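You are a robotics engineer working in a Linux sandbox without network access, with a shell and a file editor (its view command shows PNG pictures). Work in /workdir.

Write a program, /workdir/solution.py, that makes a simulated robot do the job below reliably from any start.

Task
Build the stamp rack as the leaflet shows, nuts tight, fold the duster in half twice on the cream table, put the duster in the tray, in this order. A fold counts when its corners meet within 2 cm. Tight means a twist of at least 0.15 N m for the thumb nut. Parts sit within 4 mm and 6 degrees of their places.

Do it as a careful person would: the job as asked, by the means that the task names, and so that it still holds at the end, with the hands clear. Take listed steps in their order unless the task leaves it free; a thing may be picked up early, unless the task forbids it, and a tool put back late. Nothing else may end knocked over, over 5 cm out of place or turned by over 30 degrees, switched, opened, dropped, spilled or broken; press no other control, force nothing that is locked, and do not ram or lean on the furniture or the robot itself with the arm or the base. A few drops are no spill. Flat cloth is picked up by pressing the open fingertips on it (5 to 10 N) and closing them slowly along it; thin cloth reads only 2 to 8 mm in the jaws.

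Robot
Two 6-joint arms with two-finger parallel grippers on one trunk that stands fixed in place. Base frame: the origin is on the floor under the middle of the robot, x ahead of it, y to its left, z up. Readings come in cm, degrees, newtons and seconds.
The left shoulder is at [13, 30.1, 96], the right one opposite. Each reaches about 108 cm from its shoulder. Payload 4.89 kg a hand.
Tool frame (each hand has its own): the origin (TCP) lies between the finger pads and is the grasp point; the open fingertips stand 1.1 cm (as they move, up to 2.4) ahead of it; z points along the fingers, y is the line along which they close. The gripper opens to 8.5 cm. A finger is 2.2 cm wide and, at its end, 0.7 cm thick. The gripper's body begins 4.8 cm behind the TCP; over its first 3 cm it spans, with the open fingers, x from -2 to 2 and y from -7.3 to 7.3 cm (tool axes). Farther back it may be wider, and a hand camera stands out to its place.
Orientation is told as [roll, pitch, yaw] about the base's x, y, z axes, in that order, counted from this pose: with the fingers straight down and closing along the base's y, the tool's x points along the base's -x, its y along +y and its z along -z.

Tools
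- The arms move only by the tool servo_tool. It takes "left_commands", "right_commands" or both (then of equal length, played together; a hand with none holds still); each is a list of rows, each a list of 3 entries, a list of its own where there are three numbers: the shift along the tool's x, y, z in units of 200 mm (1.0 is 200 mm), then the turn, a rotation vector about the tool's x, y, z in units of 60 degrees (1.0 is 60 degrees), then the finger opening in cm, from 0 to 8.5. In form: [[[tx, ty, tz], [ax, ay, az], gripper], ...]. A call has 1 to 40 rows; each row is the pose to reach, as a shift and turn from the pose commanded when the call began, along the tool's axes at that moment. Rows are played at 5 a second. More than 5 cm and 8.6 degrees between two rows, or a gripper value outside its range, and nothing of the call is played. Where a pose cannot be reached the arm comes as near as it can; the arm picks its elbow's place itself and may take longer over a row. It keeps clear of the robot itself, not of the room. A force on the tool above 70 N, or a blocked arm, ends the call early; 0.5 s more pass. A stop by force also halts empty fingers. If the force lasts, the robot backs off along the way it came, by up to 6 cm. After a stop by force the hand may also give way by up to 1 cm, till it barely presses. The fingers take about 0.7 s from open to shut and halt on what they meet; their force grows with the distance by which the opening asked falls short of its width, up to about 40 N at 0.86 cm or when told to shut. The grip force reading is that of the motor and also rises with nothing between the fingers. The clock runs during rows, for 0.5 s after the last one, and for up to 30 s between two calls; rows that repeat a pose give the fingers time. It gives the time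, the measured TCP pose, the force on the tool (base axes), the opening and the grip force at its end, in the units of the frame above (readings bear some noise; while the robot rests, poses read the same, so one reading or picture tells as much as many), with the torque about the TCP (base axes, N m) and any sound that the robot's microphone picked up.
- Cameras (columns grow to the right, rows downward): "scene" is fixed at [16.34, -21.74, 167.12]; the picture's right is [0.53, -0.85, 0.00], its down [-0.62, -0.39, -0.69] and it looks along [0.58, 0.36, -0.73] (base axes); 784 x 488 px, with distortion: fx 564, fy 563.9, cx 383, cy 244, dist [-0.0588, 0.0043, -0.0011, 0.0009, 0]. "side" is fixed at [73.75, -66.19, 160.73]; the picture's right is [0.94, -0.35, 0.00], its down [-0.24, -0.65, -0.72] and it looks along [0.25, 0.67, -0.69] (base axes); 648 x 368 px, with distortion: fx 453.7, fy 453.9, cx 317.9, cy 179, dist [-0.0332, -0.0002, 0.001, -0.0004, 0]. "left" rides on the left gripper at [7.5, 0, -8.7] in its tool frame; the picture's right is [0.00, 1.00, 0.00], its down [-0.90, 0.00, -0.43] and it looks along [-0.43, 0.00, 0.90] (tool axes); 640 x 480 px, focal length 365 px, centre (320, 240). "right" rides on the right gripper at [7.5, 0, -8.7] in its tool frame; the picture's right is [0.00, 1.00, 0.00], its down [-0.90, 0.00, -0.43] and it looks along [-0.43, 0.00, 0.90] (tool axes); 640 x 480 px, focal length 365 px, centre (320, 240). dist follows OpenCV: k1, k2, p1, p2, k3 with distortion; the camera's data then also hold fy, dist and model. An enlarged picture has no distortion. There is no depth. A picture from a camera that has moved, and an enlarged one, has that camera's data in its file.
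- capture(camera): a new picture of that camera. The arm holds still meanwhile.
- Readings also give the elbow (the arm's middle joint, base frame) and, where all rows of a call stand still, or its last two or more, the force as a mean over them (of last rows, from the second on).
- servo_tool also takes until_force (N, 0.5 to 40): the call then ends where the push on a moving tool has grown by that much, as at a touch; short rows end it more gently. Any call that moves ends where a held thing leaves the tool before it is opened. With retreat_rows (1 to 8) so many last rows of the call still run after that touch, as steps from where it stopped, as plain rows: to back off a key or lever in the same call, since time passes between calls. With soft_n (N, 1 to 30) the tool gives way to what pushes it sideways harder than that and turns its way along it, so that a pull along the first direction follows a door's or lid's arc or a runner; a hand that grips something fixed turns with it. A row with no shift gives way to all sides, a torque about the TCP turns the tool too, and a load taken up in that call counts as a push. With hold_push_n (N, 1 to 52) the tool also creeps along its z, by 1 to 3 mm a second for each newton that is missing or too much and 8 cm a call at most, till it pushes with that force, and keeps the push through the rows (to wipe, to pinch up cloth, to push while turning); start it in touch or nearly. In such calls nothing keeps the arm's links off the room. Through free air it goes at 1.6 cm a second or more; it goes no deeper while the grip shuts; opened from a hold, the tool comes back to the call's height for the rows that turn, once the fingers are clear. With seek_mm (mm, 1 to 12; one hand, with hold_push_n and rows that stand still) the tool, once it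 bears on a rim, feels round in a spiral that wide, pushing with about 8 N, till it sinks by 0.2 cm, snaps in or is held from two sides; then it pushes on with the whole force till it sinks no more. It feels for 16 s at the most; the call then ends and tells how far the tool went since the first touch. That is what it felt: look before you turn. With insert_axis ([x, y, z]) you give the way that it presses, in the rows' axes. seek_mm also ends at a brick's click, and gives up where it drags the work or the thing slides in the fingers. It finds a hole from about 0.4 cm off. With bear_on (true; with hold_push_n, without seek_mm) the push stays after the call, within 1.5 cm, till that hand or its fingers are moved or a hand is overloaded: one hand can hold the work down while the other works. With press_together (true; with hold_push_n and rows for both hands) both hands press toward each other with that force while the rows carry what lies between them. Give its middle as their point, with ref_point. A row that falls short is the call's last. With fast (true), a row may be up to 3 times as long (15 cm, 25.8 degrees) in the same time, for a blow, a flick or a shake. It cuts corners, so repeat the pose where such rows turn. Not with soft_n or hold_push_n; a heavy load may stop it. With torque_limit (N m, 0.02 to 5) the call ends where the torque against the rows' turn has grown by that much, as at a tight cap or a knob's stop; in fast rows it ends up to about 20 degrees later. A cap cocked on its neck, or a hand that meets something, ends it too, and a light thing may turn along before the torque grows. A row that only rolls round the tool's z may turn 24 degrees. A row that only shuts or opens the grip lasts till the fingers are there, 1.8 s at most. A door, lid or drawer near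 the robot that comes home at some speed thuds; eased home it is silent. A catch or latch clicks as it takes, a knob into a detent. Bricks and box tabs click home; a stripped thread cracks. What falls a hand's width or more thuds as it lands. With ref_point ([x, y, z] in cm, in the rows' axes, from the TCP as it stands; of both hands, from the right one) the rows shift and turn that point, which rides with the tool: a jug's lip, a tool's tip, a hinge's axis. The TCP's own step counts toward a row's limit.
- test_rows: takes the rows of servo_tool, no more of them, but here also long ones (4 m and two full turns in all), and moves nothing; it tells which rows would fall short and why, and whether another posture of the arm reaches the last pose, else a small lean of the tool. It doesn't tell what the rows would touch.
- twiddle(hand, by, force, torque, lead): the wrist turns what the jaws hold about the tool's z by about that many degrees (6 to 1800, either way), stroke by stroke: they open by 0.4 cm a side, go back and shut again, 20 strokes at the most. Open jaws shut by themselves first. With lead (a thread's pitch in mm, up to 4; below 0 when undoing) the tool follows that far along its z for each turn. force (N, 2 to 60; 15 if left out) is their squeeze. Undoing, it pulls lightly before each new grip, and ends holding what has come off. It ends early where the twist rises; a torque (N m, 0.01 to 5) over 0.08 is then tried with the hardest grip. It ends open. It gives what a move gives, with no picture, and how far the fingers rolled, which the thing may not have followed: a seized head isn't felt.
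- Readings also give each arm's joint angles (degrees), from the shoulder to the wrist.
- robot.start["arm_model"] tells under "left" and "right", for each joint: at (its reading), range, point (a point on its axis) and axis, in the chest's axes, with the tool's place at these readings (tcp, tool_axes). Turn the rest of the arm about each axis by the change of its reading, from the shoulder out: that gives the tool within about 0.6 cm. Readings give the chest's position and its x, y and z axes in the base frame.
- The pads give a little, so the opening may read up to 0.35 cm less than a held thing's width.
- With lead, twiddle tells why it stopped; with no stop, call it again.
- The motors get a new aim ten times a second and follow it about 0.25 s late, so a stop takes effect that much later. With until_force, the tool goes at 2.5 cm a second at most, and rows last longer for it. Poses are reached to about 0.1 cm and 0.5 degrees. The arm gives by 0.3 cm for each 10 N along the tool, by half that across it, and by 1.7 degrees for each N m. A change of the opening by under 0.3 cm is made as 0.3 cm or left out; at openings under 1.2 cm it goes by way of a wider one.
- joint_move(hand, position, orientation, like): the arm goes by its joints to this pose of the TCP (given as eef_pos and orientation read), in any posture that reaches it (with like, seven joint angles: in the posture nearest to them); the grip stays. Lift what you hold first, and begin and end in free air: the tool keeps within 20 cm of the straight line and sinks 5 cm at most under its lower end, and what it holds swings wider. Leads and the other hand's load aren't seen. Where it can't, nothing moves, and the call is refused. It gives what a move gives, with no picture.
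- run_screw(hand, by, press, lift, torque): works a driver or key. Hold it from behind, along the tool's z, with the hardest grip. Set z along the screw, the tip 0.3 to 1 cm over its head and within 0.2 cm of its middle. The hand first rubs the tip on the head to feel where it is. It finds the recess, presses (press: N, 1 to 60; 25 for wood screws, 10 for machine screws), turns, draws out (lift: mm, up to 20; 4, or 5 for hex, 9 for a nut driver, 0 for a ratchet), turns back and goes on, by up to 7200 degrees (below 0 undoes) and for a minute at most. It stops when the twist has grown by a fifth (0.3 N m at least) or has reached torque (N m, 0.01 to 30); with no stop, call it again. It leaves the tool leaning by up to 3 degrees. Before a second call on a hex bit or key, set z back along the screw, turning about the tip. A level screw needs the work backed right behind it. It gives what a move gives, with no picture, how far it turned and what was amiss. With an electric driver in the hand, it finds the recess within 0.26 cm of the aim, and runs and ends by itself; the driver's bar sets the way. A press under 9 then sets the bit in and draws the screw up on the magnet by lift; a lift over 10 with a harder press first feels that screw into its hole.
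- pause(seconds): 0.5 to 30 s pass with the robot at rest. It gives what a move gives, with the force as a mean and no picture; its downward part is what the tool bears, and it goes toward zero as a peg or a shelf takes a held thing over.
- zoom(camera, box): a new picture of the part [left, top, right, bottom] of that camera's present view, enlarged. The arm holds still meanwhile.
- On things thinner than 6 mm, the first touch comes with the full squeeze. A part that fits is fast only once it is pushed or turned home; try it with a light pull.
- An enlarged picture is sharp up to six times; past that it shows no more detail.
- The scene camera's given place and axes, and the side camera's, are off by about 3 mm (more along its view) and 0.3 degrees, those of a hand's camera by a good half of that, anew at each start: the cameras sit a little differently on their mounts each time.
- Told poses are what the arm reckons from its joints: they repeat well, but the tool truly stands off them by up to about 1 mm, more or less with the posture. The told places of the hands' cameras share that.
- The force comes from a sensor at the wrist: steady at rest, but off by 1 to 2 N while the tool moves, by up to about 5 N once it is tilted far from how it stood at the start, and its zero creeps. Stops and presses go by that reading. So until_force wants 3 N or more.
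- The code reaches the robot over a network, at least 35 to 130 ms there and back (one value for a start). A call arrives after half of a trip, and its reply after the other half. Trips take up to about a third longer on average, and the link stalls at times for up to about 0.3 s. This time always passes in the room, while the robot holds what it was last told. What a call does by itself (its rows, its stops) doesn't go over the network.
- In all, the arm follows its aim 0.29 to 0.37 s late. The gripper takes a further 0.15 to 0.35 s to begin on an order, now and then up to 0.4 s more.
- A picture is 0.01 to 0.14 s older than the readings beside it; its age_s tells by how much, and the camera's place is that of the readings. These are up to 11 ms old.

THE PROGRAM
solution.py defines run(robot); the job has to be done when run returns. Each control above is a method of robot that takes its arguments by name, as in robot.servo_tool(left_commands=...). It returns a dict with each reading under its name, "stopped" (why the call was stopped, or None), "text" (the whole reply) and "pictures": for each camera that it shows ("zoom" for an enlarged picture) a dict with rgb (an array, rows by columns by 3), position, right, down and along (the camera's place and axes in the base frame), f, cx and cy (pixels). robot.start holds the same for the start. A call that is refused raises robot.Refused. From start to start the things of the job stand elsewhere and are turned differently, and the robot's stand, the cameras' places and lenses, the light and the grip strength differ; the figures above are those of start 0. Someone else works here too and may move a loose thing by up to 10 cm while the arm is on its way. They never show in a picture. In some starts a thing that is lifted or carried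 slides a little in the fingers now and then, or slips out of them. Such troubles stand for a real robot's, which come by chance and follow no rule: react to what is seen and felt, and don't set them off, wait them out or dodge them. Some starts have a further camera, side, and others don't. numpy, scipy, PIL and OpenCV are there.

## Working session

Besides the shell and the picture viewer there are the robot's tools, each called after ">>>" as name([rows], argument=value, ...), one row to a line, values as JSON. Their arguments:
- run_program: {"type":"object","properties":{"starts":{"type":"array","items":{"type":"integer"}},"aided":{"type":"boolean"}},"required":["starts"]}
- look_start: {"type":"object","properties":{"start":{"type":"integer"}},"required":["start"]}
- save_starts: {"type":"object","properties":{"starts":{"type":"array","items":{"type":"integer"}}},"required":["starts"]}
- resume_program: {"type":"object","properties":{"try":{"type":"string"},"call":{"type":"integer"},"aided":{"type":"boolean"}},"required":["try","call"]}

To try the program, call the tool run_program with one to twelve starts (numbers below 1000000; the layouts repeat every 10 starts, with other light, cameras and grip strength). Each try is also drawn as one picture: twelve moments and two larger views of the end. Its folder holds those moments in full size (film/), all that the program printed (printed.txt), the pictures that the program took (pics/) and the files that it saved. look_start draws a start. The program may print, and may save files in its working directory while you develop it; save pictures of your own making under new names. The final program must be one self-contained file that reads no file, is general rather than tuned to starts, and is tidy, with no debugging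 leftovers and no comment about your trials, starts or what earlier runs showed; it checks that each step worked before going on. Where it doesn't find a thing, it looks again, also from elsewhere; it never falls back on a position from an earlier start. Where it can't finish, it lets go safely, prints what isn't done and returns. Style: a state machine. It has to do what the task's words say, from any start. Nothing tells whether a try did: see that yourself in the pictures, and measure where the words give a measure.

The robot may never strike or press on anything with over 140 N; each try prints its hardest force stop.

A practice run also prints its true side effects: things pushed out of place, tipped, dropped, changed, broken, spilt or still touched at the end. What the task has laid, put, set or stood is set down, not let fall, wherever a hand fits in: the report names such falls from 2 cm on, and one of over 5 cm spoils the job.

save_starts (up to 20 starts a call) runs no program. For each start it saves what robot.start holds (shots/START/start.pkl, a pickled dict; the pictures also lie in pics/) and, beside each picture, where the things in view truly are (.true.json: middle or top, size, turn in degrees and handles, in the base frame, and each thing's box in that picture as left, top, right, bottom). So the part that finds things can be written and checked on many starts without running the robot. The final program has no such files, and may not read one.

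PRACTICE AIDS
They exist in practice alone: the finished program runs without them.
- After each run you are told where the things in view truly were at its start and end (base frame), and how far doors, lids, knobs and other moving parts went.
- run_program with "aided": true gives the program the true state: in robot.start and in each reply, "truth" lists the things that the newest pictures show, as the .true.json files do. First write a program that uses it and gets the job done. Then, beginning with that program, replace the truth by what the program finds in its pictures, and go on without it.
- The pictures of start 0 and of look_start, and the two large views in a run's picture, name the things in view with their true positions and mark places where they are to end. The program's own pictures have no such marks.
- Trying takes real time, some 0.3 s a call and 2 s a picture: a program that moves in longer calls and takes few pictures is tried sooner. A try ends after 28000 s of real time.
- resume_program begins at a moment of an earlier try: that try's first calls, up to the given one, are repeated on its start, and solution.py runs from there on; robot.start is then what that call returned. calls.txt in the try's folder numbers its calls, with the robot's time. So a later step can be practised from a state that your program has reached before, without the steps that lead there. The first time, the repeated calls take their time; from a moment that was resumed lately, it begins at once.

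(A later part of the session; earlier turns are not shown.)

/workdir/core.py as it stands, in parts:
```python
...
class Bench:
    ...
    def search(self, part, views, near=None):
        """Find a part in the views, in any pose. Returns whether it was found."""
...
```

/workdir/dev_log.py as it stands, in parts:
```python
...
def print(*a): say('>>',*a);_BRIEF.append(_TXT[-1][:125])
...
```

```bash
cd /workdir && cat src/30_vision.py; ls runs/071_start207/pics | head -40
```

```text
# ---------------------------------------------------------------- pictures

# Hue, saturation and brightness relative to the table's white, each as
# (zero below, full from, full to, zero above).
ANY = (-999, -998, 998, 999)
COLOURS = {
    "table": (ANY, (-2, -1, 0.10, 0.16), (0.55, 0.68, 8, 9)),
    "walnut": ((-28, -10, 24, 30), (0.06, 0.12, 0.62, 0.8), (0.04, 0.1, 0.7, 0.85)),
    "oak": ((19, 24, 35, 39), (0.17, 0.25, 0.6, 0.72), (0.18, 0.3, 0.95, 1.15)),
    "beech": ((19, 24, 36, 40), (0.15, 0.23, 0.58, 0.7), (0.25, 0.42, 8, 9)),
    "brass": ((34, 39, 60, 68), (0.3, 0.48, 8, 9), (0.12, 0.22, 8, 9)),
    "bronze": ((14, 22, 60, 68), (0.68, 0.8, 8, 9), (0.04, 0.08, 8, 9)),
    "sheen": ((38, 44, 75, 95), (0.06, 0.12, 8, 9), (1.08, 1.2, 8, 9)),
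    "glare": (ANY, ANY, (1.25, 1.35, 8, 9)),
    "black": (ANY, (-2, -1, 0.26, 0.42), (-2, -1, 0.36, 0.52)),
    "grey": (ANY, (-2, -1, 0.3, 0.45), (-2, -1, 0.7, 0.85)),
    "purple": ((244, 254, 280, 295), (0.1, 0.25, 8, 9), (0.15, 0.3, 8, 9)),
    "blue": ((205, 215, 238, 248), (0.28, 0.42, 8, 9), (0.15, 0.26, 8, 9)),
    "green": ((120, 135, 165, 180), (0.25, 0.38, 8, 9), (0.1, 0.18, 8, 9)),
    "red": ((-25, -14, 7, 12), (0.3, 0.42, 8, 9), (0.18, 0.3, 8, 9)),
}
SHINY = ("brass", "purple")


def table_white(rgb, guess=None):
    """The table's colour in a picture; the guess where too little of it shows."""
    pixels = rgb[::4, ::4].reshape(-1, 3).astype(float) + 1
    relative = pixels if guess is None else pixels / guess
    plain = 1 - relative.min(1) / relative.max(1) < (0.3 if guess is None else 0.09)
    pixels = pixels[plain & (pixels.mean(1) > 105) & (pixels.min(1) < 250)]
    if len(pixels) < 1500:
        return np.full(3, 180.0) if guess is None else guess
    return np.median(pixels[pixels.sum(1) >= np.percentile(pixels.sum(1), 60)], axis=0)


def pick_pixels(image, pixels):
    """The image's values at sub-pixel places of any array shape; zero outside."""
    flat = np.clip(pixels, -9, 9999).astype(np.float32).reshape(-1, 2)
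    padded = np.pad(flat, ((0, -len(flat) % 512 + 512), (0, 0))).reshape(-1, 512, 2)
    values = cv2.remap(image, padded, None, cv2.INTER_LINEAR).reshape(-1, *image.shape[2:])
    return values[:len(flat)].reshape(pixels.shape[:-1] + image.shape[2:])


class View:
    """A picture of a hand's camera, with the geometry to measure in it."""

    def __init__(self, picture, tool, opening, camera_shift, white):
        self.rgb = np.ascontiguousarray(picture["rgb"])
        self.tool, self.opening = tool, opening
        self.eye = apply(tool, CAMERA + camera_shift)
        self.axes = np.array([picture["right"], picture["down"], picture["along"]], float)
        self.focal = float(picture["f"])
        self.centre = np.array([picture["cx"], picture["cy"]]) - 0.5
        self.white = table_white(self.rgb, white)
        self.maps = {}

    @cached_property
    def image(self):
        return cv2.GaussianBlur((self.rgb / self.white).astype(np.float32), (0, 0), 0.8)

    @cached_property
    def clear(self):
        """One where the picture shows the room, zero where the hand is in the way."""
        mask = np.ones(self.rgb.shape[:2], np.uint8)
        for k, (low, high) in enumerate(hand_boxes(round(self.opening, 2))[:11]):
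            margin = 0.06 if k < 4 else 0.1
            corners = self.project(apply(self.tool, box_corners(low - margin, high + margin)))
            cv2.fillConvexPoly(mask, cv2.convexHull(corners.round().astype(np.int32)), 0)
        return cv2.erode(mask, np.ones((5, 5), np.uint8), borderValue=0)

    def project(self, points):
        local = (np.asarray(points, float) - self.eye) @ self.axes.T
        return local[..., :2] * self.focal / np.maximum(local[..., 2:], 0.5) + self.centre

    def scale(self, points):
        """Pixels to the cm at the points."""
        return self.focal / np.maximum((points - self.eye) @ self.axes[2], 0.5)

    def rays(self, pixels):
        return (np.asarray(pixels, float) - self.centre) / self.focal @ self.axes[:2] + self.axes[2]

    def onto(self, pixels, z):
        """Where the rays through the pixels meet a level plane."""
        rays = self.rays(pixels)
        return self.eye + rays * (z - self.eye[2]) / np.minimum(rays[..., 2:], -0.02)

    def shows(self, points):
        return pick_pixels(self.clear, self.project(points)) > 0

    def likeness(self, colour):
        """For each pixel, from 0 to 1, how well it has the named colour."""
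        if colour not in self.maps:
            hsv = cv2.cvtColor(self.image, cv2.COLOR_RGB2HSV)
            hsv[..., 0] = (hsv[..., 0] + 50) % 360 - 50
            result = np.ones(hsv.shape[:2], np.float32)
            for channel, (a, b, c, d) in zip(cv2.split(hsv), COLOURS[colour]):
                result *= np.clip(np.minimum((channel - a) / (b - a), (d - channel) / (d - c)), 0, 1)
            if colour == "brass":
                result = np.maximum.reduce([result, *map(self.likeness, ("bronze", "sheen", "glare"))])
            if colour in SHINY:
                result = np.maximum(result, binary_fill_holes(result > 0.4))
            self.maps[colour] = result
        return self.maps[colour]

    def colour_at(self, colour, points):
        return pick_pixels(self.likeness(colour), self.project(points))


def lettering(view, band):
    """For each upright line of points round a coloured body, the share of it that thin pale strokes cover."""
    pale = pick_pixels(view.image, view.project(band)).min(-1)
    ground = grey_opening(pale, size=(11, 11), mode=("wrap", "nearest"))
    return (pale > 1.5 * ground + 0.03)[:, 10:-10].mean(1)


def hidden_by(parts, points, eye, grow=-0.12):
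    """Which points are behind any of the parts, seen from the eye."""
    hidden = np.zeros(len(points), bool)
    if len(points):
        middle = points.mean(0)
        spread = norm(points - middle).max()
        for part in parts:
            if segment_distance(part.middle, middle, eye) < part.shape.radius + spread + max(grow, 0):
                back = inverse(part.pose)
                hidden |= part.shape.hides(apply(back, points), apply(back, eye), grow)
    return hidden


Edges = namedtuple("Edges", "points pixels normals outline colours")
Fit = namedtuple("Fit", "pose score seen")


def visible_edges(shape, frame, view, others, creases):
    """The edge samples of a shape that the view should show, with their outward picture normals."""
    eye = apply(inverse(frame), view.eye)
    sight = eye - shape.points
    first, second = (shape.first * sight).sum(1) > 0, (shape.second * sight).sum(1) > 0
    outline = first != second
    index = np.flatnonzero(outline | (first & second & shape.sharp & creases))
    index = index[view.shows(apply(frame, shape.points[index]))]
    outward = unit(shape.first + shape.second)
    index = index[~shape.hides(shape.points[index] + 0.02 * outward[index], eye, -0.02)]
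    index = index[~hidden_by(others, apply(frame, shape.points[index]), view.eye)]
    points = apply(frame, shape.points[index])
    pixels = view.project(points)
    along = unit(view.project(points + 0.01 * shape.tangents[index] @ frame[:3, :3].T) - pixels)
    normals = along[:, ::-1] * (1, -1)
    away = view.project(points + 0.01 * outward[index] @ frame[:3, :3].T) - pixels
    normals *= np.where((normals * away).sum(1) < 0, -1, 1)[:, None]
    return Edges(points, pixels, normals, outline[index], shape.colours[index])


def match_edges(view, edges, span):
    """Search across each expected edge for the real one: its offset in pixels and its quality."""
    reach = np.maximum(span * view.scale(edges.points), 2.5)
    steps = np.linspace(-1, 1, 21)
    width = np.maximum(reach / 8, 1.0)[:, None, None]
    normals = edges.normals[:, None]
    line = edges.pixels[:, None] + normals * (reach[:, None] * steps)[..., None]
    sideways = normals[..., ::-1] * (1, -1) * width
    inner, outer = (np.sqrt(0.02 + sum(pick_pixels(view.image, line + side * width * normals + k * sideways)
                                       for k in (-1, 0, 1)) / 3) for side in (-1, 1))
    change = outer - inner
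    contrast = norm(change + 1.5 * (change - change.mean(-1, keepdims=True)))
    contrast *= pick_pixels(view.clear, line) > 0
    fitting, likely = np.full(contrast.shape, 0.7), np.tile(np.exp(-1.2 * steps ** 2), (len(reach), 1))
    for colour in set(edges.colours[edges.outline]):
        rows = edges.outline & (edges.colours == colour)
        inside, outside = (pick_pixels(view.likeness(colour), (line + side * width * normals)[rows])
                           for side in (-2, 2))
        fitting[rows] = 0.15 + inside * (0.85 - 0.3 * outside)
        likely[rows] *= 1 - 0.45 * outside * (colour in SHINY)
    peak = np.zeros(contrast.shape, bool)
    peak[:, 1:-1] = (contrast[:, 1:-1] >= contrast[:, :-2]) & (contrast[:, 1:-1] >= contrast[:, 2:])
    quality = peak * fitting * np.tanh(np.maximum(contrast - 0.025, 0) / 0.08)
    rows = np.arange(len(reach))
    best = np.clip((quality * likely).argmax(1), 1, len(steps) - 2)
    before, at, after = (contrast[rows, best + k] for k in (-1, 0, 1))
    fraction = np.clip(0.5 * (after - before) / np.maximum(2 * at - before - after, 1e-6), -0.5, 0.5)
    return (steps[best] + 0.1 * fraction) * reach, quality[rows, best], reach


def freedom(shifts=(), turns=()):
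    """The ways a fit may move a body: vectors as long as the move that is to be expected."""
    return np.array([[*v, 0, 0, 0] for v in shifts] + [[0, 0, 0, *np.radians(v)] for v in turns]).T


SLIDING = freedom([X, Y], [10 * Z])
UPRIGHT = freedom([X, Y, 0.5 * Z], [10 * Z])
FREE = freedom([X, Y, 0.5 * Z], [10 * X, 10 * Y, 10 * Z])
COARSE = (1.2, 0.8, 0.5, 0.3, 0.15)
FINE = (0.4, 0.25, 0.15, 0.08)


def fit_shape(shape, frame, views, ways, spans, others=(), pivot=None):
    """Move a shape, in the given ways, until its edges lie on those in the views."""
    moved = np.zeros(ways.shape[1])
    for span in spans:
        centre = apply(frame, shape.middle if pivot is None else pivot)
        gathered = []
        for view in views:
            edges = visible_edges(shape, frame, view, others, span < 0.35)
            if len(edges.points) > 3:
                offset, quality, reach = match_edges(view, edges, span)
                scale = view.scale(edges.points)
                slant = ((edges.pixels - view.centre) * edges.normals).sum(1) / view.focal
                push = np.c_[edges.normals, -slant] @ view.axes
                rates = np.c_[push, np.cross(edges.points - centre, push)] @ ways
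                gathered.append((rates, offset / scale, quality, reach / scale))
        if not gathered:
            break
        rates, offset, quality, reach = (np.concatenate(column) for column in zip(*gathered))
        step = np.zeros_like(moved)
        for softness in (1.0, 0.5, 0.3, 0.25):
            weight = quality / (1 + ((offset - rates @ step) / (softness * reach)) ** 2) ** 2 / reach ** 2
            step = np.linalg.solve((rates.T * weight) @ rates + np.eye(len(moved)),
                                   (rates.T * weight) @ offset - moved)
        moved += step
        twist = ways @ step
        rotation = turn(np.degrees(twist[3:]))
        frame = pose(centre + twist[:3] - rotation @ centre, rotation) @ frame
    return Fit(frame, *agreement(shape, frame, views, others))


def agreement(shape, frame, views, others=()):
    """How well, from 0 to 1, the views show the shape's outline at this pose, and at how many samples."""
    marks = []
    for view in views:
        edges = visible_edges(shape, frame, view, others, False)
        if len(edges.points) > 3:
            offset, quality, reach = match_edges(view, edges, 0.2)
            marks.append(quality * np.exp(-2 * (offset / reach) ** 2))
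    marks = np.concatenate(marks) if marks else np.zeros(0)
    return marks.sum() / (len(marks) + 4), len(marks)


def finger_shape(opening):
    """The two finger pads, in axes that are the tool's z, x and y."""
    tip, corner = fingertip(opening), 0.4
    arc = circle(corner, count=24)
    outline = np.r_[[(tip - 3.4, -1.1)], arc[[*range(18, 24), 0]] + (tip - corner, corner - 1.1),
                    arc[:7] + (tip - corner, 1.1 - corner), [(tip - 3.4, 1.1)]]
    shape, gap = Shape(), opening / 2 + 0.03
    for low in (gap, -gap - 0.66):
        shape.block(outline, low, low + 0.66).walls(outline, low, low + 0.66, "grey", 0.06)
    shape.samples = [s for s in shape.samples
                     if s[0][0] > tip - (2.6 if s[0][1] < 0 else 0.9)]
    return shape.finish()


def camera_offset(views):
    """How well views show the open fingers, and where on the hand (tool axes) the camera then sits."""
    tool, shape = views[0].tool, finger_shape(views[0].opening)
    for view in views:
        view.clear = np.ones(view.rgb.shape[:2], np.uint8)
    guesses = [tool @ pose(shift, np.c_[Z, X, Y]) for shift in itertools.product((0, -0.3, 0.3), repeat=3)]
    fit = max((fit_shape(shape, guess, views, freedom([X, Y, Z]), (0.3, 0.2, 0.13, 0.08, 0.04)) for guess in guesses),
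              key=lambda fit: fit.score)
    return fit.score, tool[:3, :3].T @ (views[0].eye - fit.pose[:3, 3])
000_left.json
000_left.png
000_right.json
000_right.png
000_scene.json
000_scene.png
000_side.json
000_side.png
002_right.json
002_right.png
003_zoom.json
003_zoom.png
004_zoom.json
004_zoom.png
008_left.json
008_left.png
009_zoom.json
009_zoom.png
010_zoom.json
010_zoom.png
013_left.json
013_left.png
014_zoom.json
014_zoom.png
015_zoom.json
015_zoom.png
017_left.json
017_left.png
018_zoom.json
018_zoom.png
019_zoom.json
019_zoom.png
022_left.json
022_left.png
023_zoom.json
023_zoom.png
024_zoom.json
024_zoom.png
026_left.json
026_left.png
```

```bash
cd /workdir && cat src/60_handling.py; grep -n "def calibrate" -A45 src/20_arm.py; ls runs/071_start207/pics | tail -22 | tr '\n' ' '; python3 -c "
import cv2,glob,numpy as np
f=sorted(glob.glob('runs/071_start207/pics/*_left.png'));print(f)
ims=[cv2.imread(x) for x in [f[0],f[1],f[5],f[6]]+['runs/071_start207/pics/002_right.png','runs/071_start207/pics/009_zoom.png']]
ims=[cv2.resize(i,(480,360)) for i in ims]
cv2.imwrite('tmp/a.png',np.vstack([np.hstack(ims[:3]),np.hstack(ims[3:])]))"
```

```text
# ---------------------------------------------------------------- taking and carrying

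# Where the hand goes to look over the table, from above the middle of the board.
NEAR_LOOKOUTS = ((-9, 11, 0), (6, 11, 0), (6, -13, 0), (-9, -13, 0))
FAR_LOOKOUTS = ((-6, -32, 0), (16, -32, 0), (22, -12, -2), (20, 10, -2))


class Handler:
    """Finds, takes, carries and puts down the kit's parts with one hand."""

    def __init__(self, rig, arm):
        self.rig, self.arm = rig, arm
        self.bench = Bench()
        self.planner = Planner(self.bench, arm)
        self.load = self.grasp = self.hold = self.hold_bias = self.taken_from = None

    @property
    def load_pose(self):
        return self.arm.pose @ self.hold

    @property
    def slipping(self):
        """How the load may slide in the fingers: shifts along the tool's axes and turns about them."""
        return (0.2, 0.1, 1.0), (0, 10 if self.load.shape.radius > 2.5 else 1, 0)

    def travel(self, goal, opening=None):
        """Go to a pose over whatever is in the way."""
        arm, goal = self.arm, self.arm.drawn_in(goal)
        opening = arm.grip if opening is None else opening
        poses, start = [], arm.aim
        for corner in self.planner.route(goal, max(opening, arm.opening), self.load, self.hold):
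            if not np.allclose(corner, start, atol=0.02):
                poses += arm.line([corner], 3.0 if self.load else 4.5, start) + [corner]
                start = corner
        track = [(arm.drawn_in(frame), opening if k else arm.grip) for k, frame in enumerate(poses)]
        try:
            self.rig.follow({arm: track or [(goal, opening)]})
        finally:
            self.check_hold()
        if not self.load and abs(arm.opening - opening) > 0.35:
            self.rig.set_grip(arm, opening)

    def check_hold(self):
        if self.load and self.arm.opening < self.grasp.width - 0.45:
            part, self.load = self.load, None
            part.pose = None
            raise Setback(f"the {part.name} slipped out of the fingers")

    def rise(self, by):
        self.rig.move(self.arm, [self.arm.drawn_in(shifted(self.arm.aim, Z * by))], step=1.5)

    def survey(self, attempt=0):
        """Look over the work area, from other places at each attempt, and find the loose parts."""
        bench, views = self.bench, []
        if bench.board.pose is None:
            self.travel(hand_pose((68, self.arm.shoulder[1] + (14, 0, 28)[attempt % 3], TABLE + 30)), WIDE)
            views.append(self.rig.look(self.arm))
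            if not bench.search(bench.board, views):
                raise Setback("the kit's board is not in sight")
        middle = at_height(bench.board.middle, TABLE + 25) + (5 * heading(130 * attempt) if attempt else 0)
        bench.thorough = attempt > 1
        for lookouts in (NEAR_LOOKOUTS, FAR_LOOKOUTS):
            for offset in lookouts:
                self.travel(hand_pose(middle + offset), WIDE)
                views.append(self.rig.look(self.arm))
            bench.update(views)
            if len(bench.known()) == len(bench.parts):
                break
        self.show("survey", views)  #DEV

    def inspect(self, part, afresh=False):
        """Find how exactly a part lies, from two near viewpoints."""
        middle, views = part.middle, []
        axis = part.pose[:3, 2]
        across = unit(at_height(axis, 0)) if part.kind == "nut" and abs(axis[2]) < 0.5 else Y
        for side in (1, -1):
            eye = at_height(middle, TABLE + 20) + 8 * side * across
            eye[0] = min(eye[0], middle[0] + 6) - 0.5 * part.shape.radius
            self.travel(hand_pose(eye), WIDE)
            views.append(self.rig.look_at(self.arm, [middle], part.shape.radius + 2.5))
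        if afresh:
            part.pose = None
        if not self.bench.search(part, views, middle):
            part.pose = None
            raise Setback(f"the {part.name} is no longer where it was")
        if part.round and abs(part.pose[2, 2]) < 0.99:
            across = unit(cross(Z, part.pose[:3, 2]))
            part.pose[:3, :2] = np.c_[cross(across, part.pose[:3, 2]), across]
        self.show("inspect", views, part)  #DEV

    def find_label(self, part):
        """Turn an upright stamp's frame so that its lettering faces the frame's front."""
        angles = np.arange(360)
        outward = np.array([heading(angle) for angle in angles])
        ink, best = np.zeros(len(angles)), np.zeros(len(angles))
        for yaw in (0, 115, -115):
            self.travel(hand_pose(at_height(part.middle, TABLE + 17) - 6 * heading(yaw), yaw), WIDE)
            view = self.rig.look_at(self.arm, part.cloud)
            self.confirm(part, view)
            band = part.pose[:3, 3] + 1.62 * outward[:, None] + np.arange(0.35, 1.6, 0.028)[:, None] * Z
            facing = (unit(view.eye - band[:, 20]) * outward).sum(1) * view.shows(band[:, 20])
            facing[hidden_by(self.bench.known(part), band[:, 20], view.eye)] = 0
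            better = facing > np.maximum(best, 0.17)
            ink[better], best[better] = lettering(view, band)[better], facing[better]
            lettered = ink > 0.12
            if lettered.sum() > 20:
                mean = bearing(outward[lettered].sum(0))
                spread = wrap(angles[lettered] - mean)
                spread = spread[np.abs(spread) < 55]
                middle = mean + (spread.min(initial=0) + spread.max(initial=0)) / 2
                part.pose = level(part.pose[:3, 3], middle + 180)
                if (best[np.abs(wrap(angles - middle)) < 50] > 0).all():
                    break
        self.show("label", [view], part, "".join("#" if i > 0.12 else "." if b else " " for i, b in zip(ink[::4], best[::4])))  #DEV

    def confirm(self, part, view):
        """Refine a part's pose from one view; it is a setback if the part is not there."""
        fit = self.bench.refine(part, part.pose, [view], (0.7,) + FINE)
        self.note("confirm", part, f"{fit.score:.2f}/{fit.seen}", fit.pose[:3, 3] - part.pose[:3, 3])  #DEV
        if fit.score < 0.33 or norm(apply(fit.pose, part.shape.middle) - part.middle) > 0.9:
            self.show("gone", [view], part)  #DEV
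            part.pose = None
            raise Setback(f"the {part.name} is no longer where it was")
        part.pose = fit.pose

    def seize(self, plan):
        """Look at a part once more from close by, and grip it."""
        arm, part, grasp = self.arm, plan.part, plan.grasp
        self.note("take", part, f"yaw {grasp.yaw} slant {grasp.slant} w {grasp.width} op {plan.opening:.1f} cost {plan.cost:.0f}", plan.target[:3, 3])  #DEV
        self.travel(part.pose @ grasp.frame @ pose(-Z * (7.5 if part.kind == "post" else 5.0)), plan.opening)
        view = self.rig.look_at(arm, part.cloud)
        self.confirm(part, view)
        self.show("hover", [view], part)  #DEV
        goal = part.pose @ grasp.frame
        near = arm.drawn_in(goal @ pose(-Z * (5.8 if part.kind == "post" else 2.5)))
        self.rig.move(arm, [near], step=1.5, rest=1)
        self.rig.settle(arm, near, tolerance=0.08, tries=2)
        self.rig.glide(arm, [shifted(arm.aim, goal[:3, 3] - near[:3, 3])], step=0.5, until_force=7)
        if norm(arm.position - goal[:3, 3]) > 0.3:
            raise Setback(f"the fingers met something on their way to the {part.name}")
        self.rig.set_grip(arm, 0)
        self.note("grip", part, arm.opening, arm.position - goal[:3, 3], arm.force)  #DEV
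        if abs(arm.opening - grasp.width) > 0.35:
            self.rig.set_grip(arm, plan.opening)
            raise Setback(f"the fingers did not get the {part.name} squarely")
        error = apply(inverse(arm.pose), goal[:3, 3]) * (1, 0, 1)
        self.load, self.grasp, self.hold = part, grasp, shifted(inverse(grasp.held), error)
        self.taken_from = part.pose
        self.learn_hold()

    def take(self, plan):
        self.seize(plan)
        self.rise(3.0)
        self.check_hold()

    def fit_hold(self, view, shifts, turns, spans=(0.8,) + FINE, swung=0.0):
        """The load's pose in the tool frame, fitted to a view with shifts and turns along the tool's axes."""
        axes, pads = view.tool[:3, :3].T, Z * (fingertip(self.grasp.width) - 0.7)
        ways = freedom(axes * np.array(shifts)[:, None], axes * np.array(turns)[:, None])
        guess = view.tool @ pose(pads, turn(Y * swung)) @ pose(-pads) @ self.hold
        fit = fit_shape(self.load.shape, guess, [view], ways, spans, self.bench.known(self.load),
                        apply(inverse(self.hold), pads))
        return fit._replace(pose=inverse(view.tool) @ fit.pose)

    def look_at_load(self):
        return self.rig.look_at(self.arm, apply(self.load_pose, self.load.shape.hull))

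    def learn_hold(self):
        """Measure how the load sits in the fingers while it still rests where it was."""
        view, canted = self.look_at_load(), self.grasp.cant != 0
        fit = self.fit_hold(view, (0.3, 0.3, 0.5 * canted), (0, 3 * canted, 0), FINE[2 * self.load.round:])
        self.note("hold", self.load, f"{fit.score:.2f}/{fit.seen}", fit.pose[:3, 3] - self.hold[:3, 3])  #DEV
        if fit.score > 0.3:
            self.hold = fit.pose
        self.load.pose = self.load_pose; self.show("taken", [view], self.load)  #DEV
        fit = self.fit_hold(view, *self.slipping, FINE)
        self.hold_bias = inverse(fit.pose) @ self.hold if self.moved_in_hand(fit.pose) < 0.5 else np.eye(4)

    def moved_in_hand(self, hold):
        hull = self.load.shape.hull
        return norm(apply(hold, hull) - apply(self.hold, hull)).max()

    def watch_hold(self):
        """Measure whether the load has slid in the fingers; it is a setback if it has swung far."""
        view = self.look_at_load()
        fit = self.fit_hold(view, *self.slipping)
        if fit.score < 0.45 or self.moved_in_hand(fit.pose) > 0.6:
            view = self.rig.look_at(self.arm, [self.arm.position], 2 * self.load.shape.radius)
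            angles = np.arange(-6, 7) * self.slipping[1][1]
            fit = max((self.fit_hold(view, *self.slipping, COARSE, angle) for angle in angles),
                      key=lambda fit: fit.score - 0.01 * self.moved_in_hand(fit.pose))
        hold = fit.pose @ self.hold_bias
        self.note("watch", self.load, f"{fit.score:.2f}/{fit.seen}", hold[:3, 3] - self.hold[:3, 3], turn_vector(hold[:3, :3] @ self.hold[:3, :3].T))  #DEV
        if fit.score > 0.25 and self.moved_in_hand(hold) > (0.35 if self.load.kind == "post" else 0.15):
            self.hold = hold
        self.load.pose = self.load_pose; self.show("held", [view], self.load)  #DEV
        swung = norm(turn_vector((self.grasp.held @ self.hold)[:3, :3]))
        if fit.score <= 0.25 or swung > (4 if self.load.kind == "nut" else 10):
            raise Setback(f"the {self.load.name} has swung in the fingers")

    def hand_for(self, frame):
        """The tool pose that brings the load to a pose."""
        return frame @ inverse(self.hold)

    def lower(self, by, force, step=0.15):
        """Go straight down until something pushes back. Returns whether it did."""
        stopped = self.rig.glide(self.arm, [shifted(self.arm.aim, -Z * by)], step=step, until_force=force)
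        self.check_hold()
        return bool(stopped)

    def release(self, gap=0.7, back=4.5):
        """Let go of the load and draw the hand back from it."""
        arm, part = self.arm, self.load
        part.pose, self.load = self.load_pose, None
        self.rig.set_grip(arm, min(self.grasp.width + 2 * gap, WIDE))
        away = unit(Z - arm.aim[:3, 2]) * back
        self.rig.move(arm, [arm.drawn_in(shifted(arm.aim, share * away)) for share in (0.4, 1)], step=1.5)

    def put_down(self, target):
        """Carry the load to a pose on the table and set it down there."""
        self.travel(shifted(self.hand_for(target), 2.5 * Z))
        self.lower(3.2, 4, step=0.25)
        self.release(back=7.0 if self.load.kind == "post" else 4.5)

    def put_aside(self):
        """Set the load down at some free place, as nearly the way up that it was found as the hand allows."""
        part = self.load
        part.pose = self.load_pose
        righting = swing(part.pose[:3, :3] @ self.taken_from[2, :3], Z)
        rotations = [turn(righting * share) @ part.pose[:3, :3] for share in (1, 0.75, 0.5, 0)]
        target = self.planner.setting_aside(part, self.hold, self.grasp.width, rotations)
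        self.put_down(self.taken_from if target is None else target)
        part.pose = None

    def restage(self, plan):
        """Move a part into the open, standing it up on the way."""
        self.take(plan)
        self.put_down(plan.target)
        self.inspect(plan.part, afresh=True)

    def fetch(self, parts, target):
        """Take one of the parts with a grip that can bring it to the target pose."""
        parts = [part for part in parts if part.pose is not None]
        if not parts:
            raise Setback("the next part is not in sight")
        plans = [(self.planner.mounting(part, target), part) for part in parts]
        part = min(plans, key=lambda entry: entry[0].cost if entry[0] else 999 + entry[1].tilt)[1]
        if part.round or part.tilt > 2:
            self.inspect(part)
        for _ in range(5):
            if part.kind == "stamp" and part.tilt < 3:
                self.find_label(part)
            plan, direct = self.planner.next_move(part, target)
            if plan and plan.part is not part:
                self.inspect(plan.part)
                plan, direct = self.planner.next_move(part, target)
            if plan is None:
                break
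            if direct:
                self.take(plan)
                return plan
            self.restage(plan)
        raise Setback(f"the hand cannot get at the {part.name}")

    def note(self, *a): pass  #DEV
    def show(self, *a): pass  #DEV
250:    def calibrate(self, arm):
251-        """Learn the table's white and, from the open fingers before a plain background, where the camera sits."""
252-        found = []
253-        for y in (14, 28, 0, 21):
254-            self.move(arm, [hand_pose((66, arm.shoulder[1] + y, TABLE + 26))], grip=WIDE, rest=2)
255-            arm.white = self.look(arm).white
256-            found.append(camera_offset([self.look(arm, (left, 270, left + 160, 390)) for left in (80, 400)]))
257-            if found[-1][0] > 0.87:
258-                break
259-        arm.camera_shift = max(found, key=lambda entry: entry[0])[1] - CAMERA
260-
261-    def look(self, arm, box=None):
262-        """A picture from the hand's camera, enlarged if a box is given."""
263-        try:
264-            if box is None:
265-                picture = self.robot.capture(camera=arm.side)["pictures"][arm.side]
266-            else:
267-                picture = self.robot.zoom(camera=arm.side, box=[int(v) for v in box])["pictures"]["zoom"]
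268-        except self.robot.Refused as refusal:
269-            raise Setback(f"a picture was refused: {refusal}") from refusal
270-        return View(picture, arm.pose, arm.opening, arm.camera_shift, arm.white)
271-
272-    def look_at(self, arm, points, margin=1.0):
273-        """An enlarged picture that just holds the points."""
274-        local = apply(inverse(arm.pose), points) - CAMERA - arm.camera_shift
275-        depth = np.maximum(local @ (-0.43, 0.0, 0.903), 1.0)
276-        pixels = np.c_[local[:, 1], local @ (-0.903, 0.0, -0.43)] * 365 / depth[:, None] + (320, 240)
277-        border = margin * 365 / depth.min()
278-        low, high = np.maximum(pixels.min(0) - border, 0), np.minimum(pixels.max(0) + border, (640, 480))
279-        size = np.array([4, 3]) * math.ceil(np.clip(max((high - low) / (4, 3)), 32, 160))
280-        if size[0] > 560:
281-            return self.look(arm)
282-        corner = np.clip(np.round((low + high - size) / 2), 0, (640, 480) - size)
283-        return self.look(arm, [*corner, *(corner + size)])
023_zoom.json 023_zoom.png 024_zoom.json 024_zoom.png 026_left.json 026_left.png 029_left.json 029_left.png 033_left.json 033_left.png 037_left.json 037_left.png 040_left.json 040_left.png 044_left.json 044_left.png 047_left.json 047_left.png 051_left.json 051_left.png 054_left.json 054_left.png ['runs/071_start207/pics/000_left.png', 'runs/071_start207/pics/008_left.png', 'runs/071_start207/pics/013_left.png', 'runs/071_start207/pics/017_left.png', 'runs/071_start207/pics/022_left.png', 'runs/071_start207/pics/026_left.png', 'runs/071_start207/pics/029_left.png', 'runs/071_start207/pics/033_left.png', 'runs/071_start207/pics/037_left.png', 'runs/071_start207/pics/040_left.png', 'runs/071_start207/pics/044_left.png', 'runs/071_start207/pics/047_left.png',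 'runs/071_start207/pics/051_left.png', 'runs/071_start207/pics/054_left.png']
```

View /workdir/tmp/a.png

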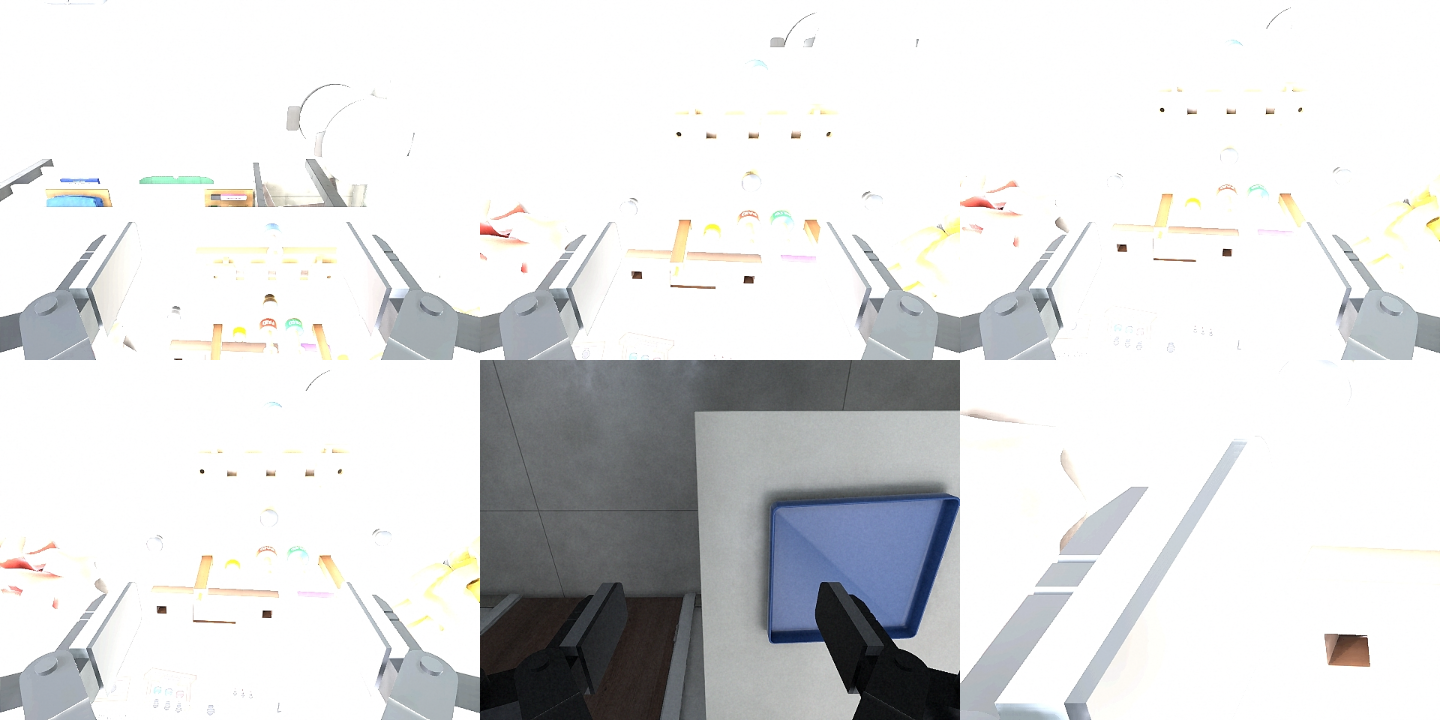

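>>> save_starts(starts=[207])

```text
shots/207: start.pkl, pics/000_scene.true.json, pics/000_right.true.json, pics/000_left.true.json, pics/000_side.true.json
```

```bash
cd /workdir && python3 -c "
import cv2,glob,numpy as np,re
d={}
for f in glob.glob('runs/*/pics/000_left.png')+glob.glob('shots/*/pics/000_left.png'):
    s=int(re.search(r'(?:start|shots/)(\d+)',f).group(1))
    if s in d and 'shots/207' not in f: continue
    r=[]
    for c in ('left','right'):
        im=cv2.imread(f.replace('left',c))
        if im is None: r+=[0,0];continue
        r+=[round(float((im.min(2)>250).mean()),2),int(np.percentile(im.mean(2),90))]
    d[s if 'shots/207' not in f else -207]=r
print(len(d))
print(sorted(d.items(),key=lambda e:-max(e[1][1],e[1][3]))[:12])
print(sorted(d.items(),key=lambda e:min(e[1][1],e[1][3]))[:6]);print(d.get(-207))
"; grep -v "^\[.*\] #" runs/071_start215/log.txt | tail -60 | cut -c1-190
```

```text
209
[(207, [0.84, 255, 0.0, 209]), (-207, [0.84, 255, 0.0, 209]), (199, [0.0, 189, 0.1, 253]), (88, [0.0, 216, 0.07, 252]), (8, [0.0, 206, 0.02, 249]), (202, [0.02, 231, 0.05, 247]), (181, [0.0, 184, 0.04, 242]), (171, [0.0, 207, 0.02, 240]), (194, [0.0, 187, 0.02, 238]), (80, [0.0, 237, 0.0, 189]), (101, [0.0, 202, 0.0, 237]), (130, [0.0, 227, 0.0, 237])]
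[(63, [0.0, 72, 0.0, 189]), (123, [0.0, 120, 0.0, 169]), (189, [0.0, 133, 0.0, 183]), (111, [0.0, 179, 0.0, 136]), (24, [0.0, 138, 0.0, 225]), (11, [0.0, 138, 0.0, 233])]
[0.84, 255, 0.0, 209]
[631 996s] rack bar 0.58 [0.02 0.03 0.  ]
[631 996s] seen pad 0.81/74 colour 56/56 [-0.13  0.24  0.  ]
[631 996s] seen post 0.65/68 colour 58/62 [0.03 0.15 0.  ]
[631 996s] seen post 0.60/68 colour 56/64 [-0.04 -0.02  0.  ]
[631 996s] seen bar 0.58/213 colour 75/101 [0. 0. 0.]
[631 996s] seen nut 0.69/68 colour 68/68 [0.02 0.11 0.  ]
[631 996s] seen nut 0.64/71 colour 71/71 [-0.17 -0.01  0.  ]
[631 996s] seen red stamp 0.26/148 colour 17/53 [-0.04 -0.18  0.  ]
[631 996s] seen blue stamp 0.26/141 colour 22/55 [0.19 0.03 0.  ]
[631 996s] seen green stamp 0.31/213 colour 22/53 [0.09 0.01 0.  ]
[631 996s] seen knob 0.49/113 colour 92/106 [-0.01 -0.05  0.  ]
[631 996s] seen knob 0.56/114 colour 95/106 [-0.06 -0.22  0.  ]
[631 996s] seen knob 0.02/112 colour 0/104 [ 0.04 -0.19  0.01]
[631 996s] seen knob 0.02/112 colour 0/106 [-0.02 -0.28  0.02]
[631 996s] seen knob 0.02/112 colour 0/106 [0.03 0.03 0.01]
[631 996s] == assemble
[631 996s] >> assemble: the next part is not in sight
[631 996s] == regroup
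[632 999s] == survey
[648 1017s] == check_rack
[652 1026s] rack bar 0.58 [ 0.   -0.03  0.  ]
[652 1026s] seen pad 0.81/77 colour 57/57 [-0.11  0.25  0.  ]
[652 1026s] seen post 0.65/64 colour 55/60 [0.2  0.08 0.  ]
[652 1026s] seen post 0.58/67 colour 55/62 [0.05 0.04 0.  ]
[652 1026s] seen bar 0.58/220 colour 75/101 [ 0. -0.  0.]
[652 1026s] seen nut 0.72/79 colour 82/82 [0.03 0.12 0.  ]
[652 1026s] seen nut 0.66/78 colour 82/82 [-0.18  0.    0.  ]
[652 1026s] seen red stamp 0.24/144 colour 15/55 [-0.02 -0.12  0.  ]
[652 1026s] seen blue stamp 0.28/141 colour 23/55 [0.19 0.05 0.  ]
[652 1026s] seen green stamp 0.30/214 colour 21/52 [0.1  0.02 0.  ]
[652 1026s] seen knob 0.51/112 colour 92/106 [-0.01 -0.06  0.  ]
[652 1026s] seen knob 0.51/115 colour 95/106 [-0.04 -0.18  0.  ]
[652 1026s] seen knob 0.01/113 colour 0/106 [0.15 0.02 0.02]
[652 1026s] seen knob 0.03/112 colour 0/106 [-0.15 -0.28 -0.02]
[652 1026s] seen knob 0.02/112 colour 0/106 [0.02 0.03 0.  ]
[652 1026s] == assemble
[652 1026s] >> assemble: the next part is not in sight
[652 1026s] == regroup
[653 1029s] == survey
[661 1037s] == check_rack
[665 1042s] rack bar 0.59 [0.01 0.01 0.  ]
[665 1042s] seen pad 0.77/64 colour 57/57 [-0.07  0.25  0.  ]
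[665 1042s] seen post 0.68/62 colour 55/58 [0.21 0.08 0.  ]
[665 1042s] seen post 0.62/64 colour 55/60 [0.11 0.08 0.  ]
[665 1042s] seen bar 0.59/221 colour 76/101 [ 0. -0.  0.]
[665 1042s] seen nut 0.74/84 colour 82/82 [0.03 0.11 0.  ]
[665 1042s] seen nut 0.67/84 colour 82/82 [-0.19 -0.02  0.  ]
[665 1042s] seen red stamp 0.23/143 colour 17/57 [-0.01 -0.05  0.  ]
[665 1042s] seen blue stamp 0.26/143 colour 21/55 [0.18 0.07 0.  ]
[665 1042s] seen green stamp 0.31/213 colour 22/53 [0.12 0.02 0.  ]
[665 1042s] seen knob 0.49/113 colour 91/106 [-0.01 -0.05  0.  ]
[665 1042s] seen knob 0.55/116 colour 95/106 [-0.04 -0.2   0.  ]
[665 1042s] seen knob 0.02/113 colour 0/106 [0.18 0.02 0.03]
[665 1042s] seen knob 0.03/113 colour 0/106 [-0.08 -0.26 -0.  ]
[665 1042s] seen knob 0.02/114 colour 0/106 [0.06 0.01 0.01]
[665 1042s] == assemble
[669 1048s] >> assemble: the hand cannot get at the knob
[669 1048s] == give_up
[670 1052s] >> Not done: build the stamp rack, fold the duster twice, put the duster in the tray.
[670 1052s] >> END real 1170 pics 220
```

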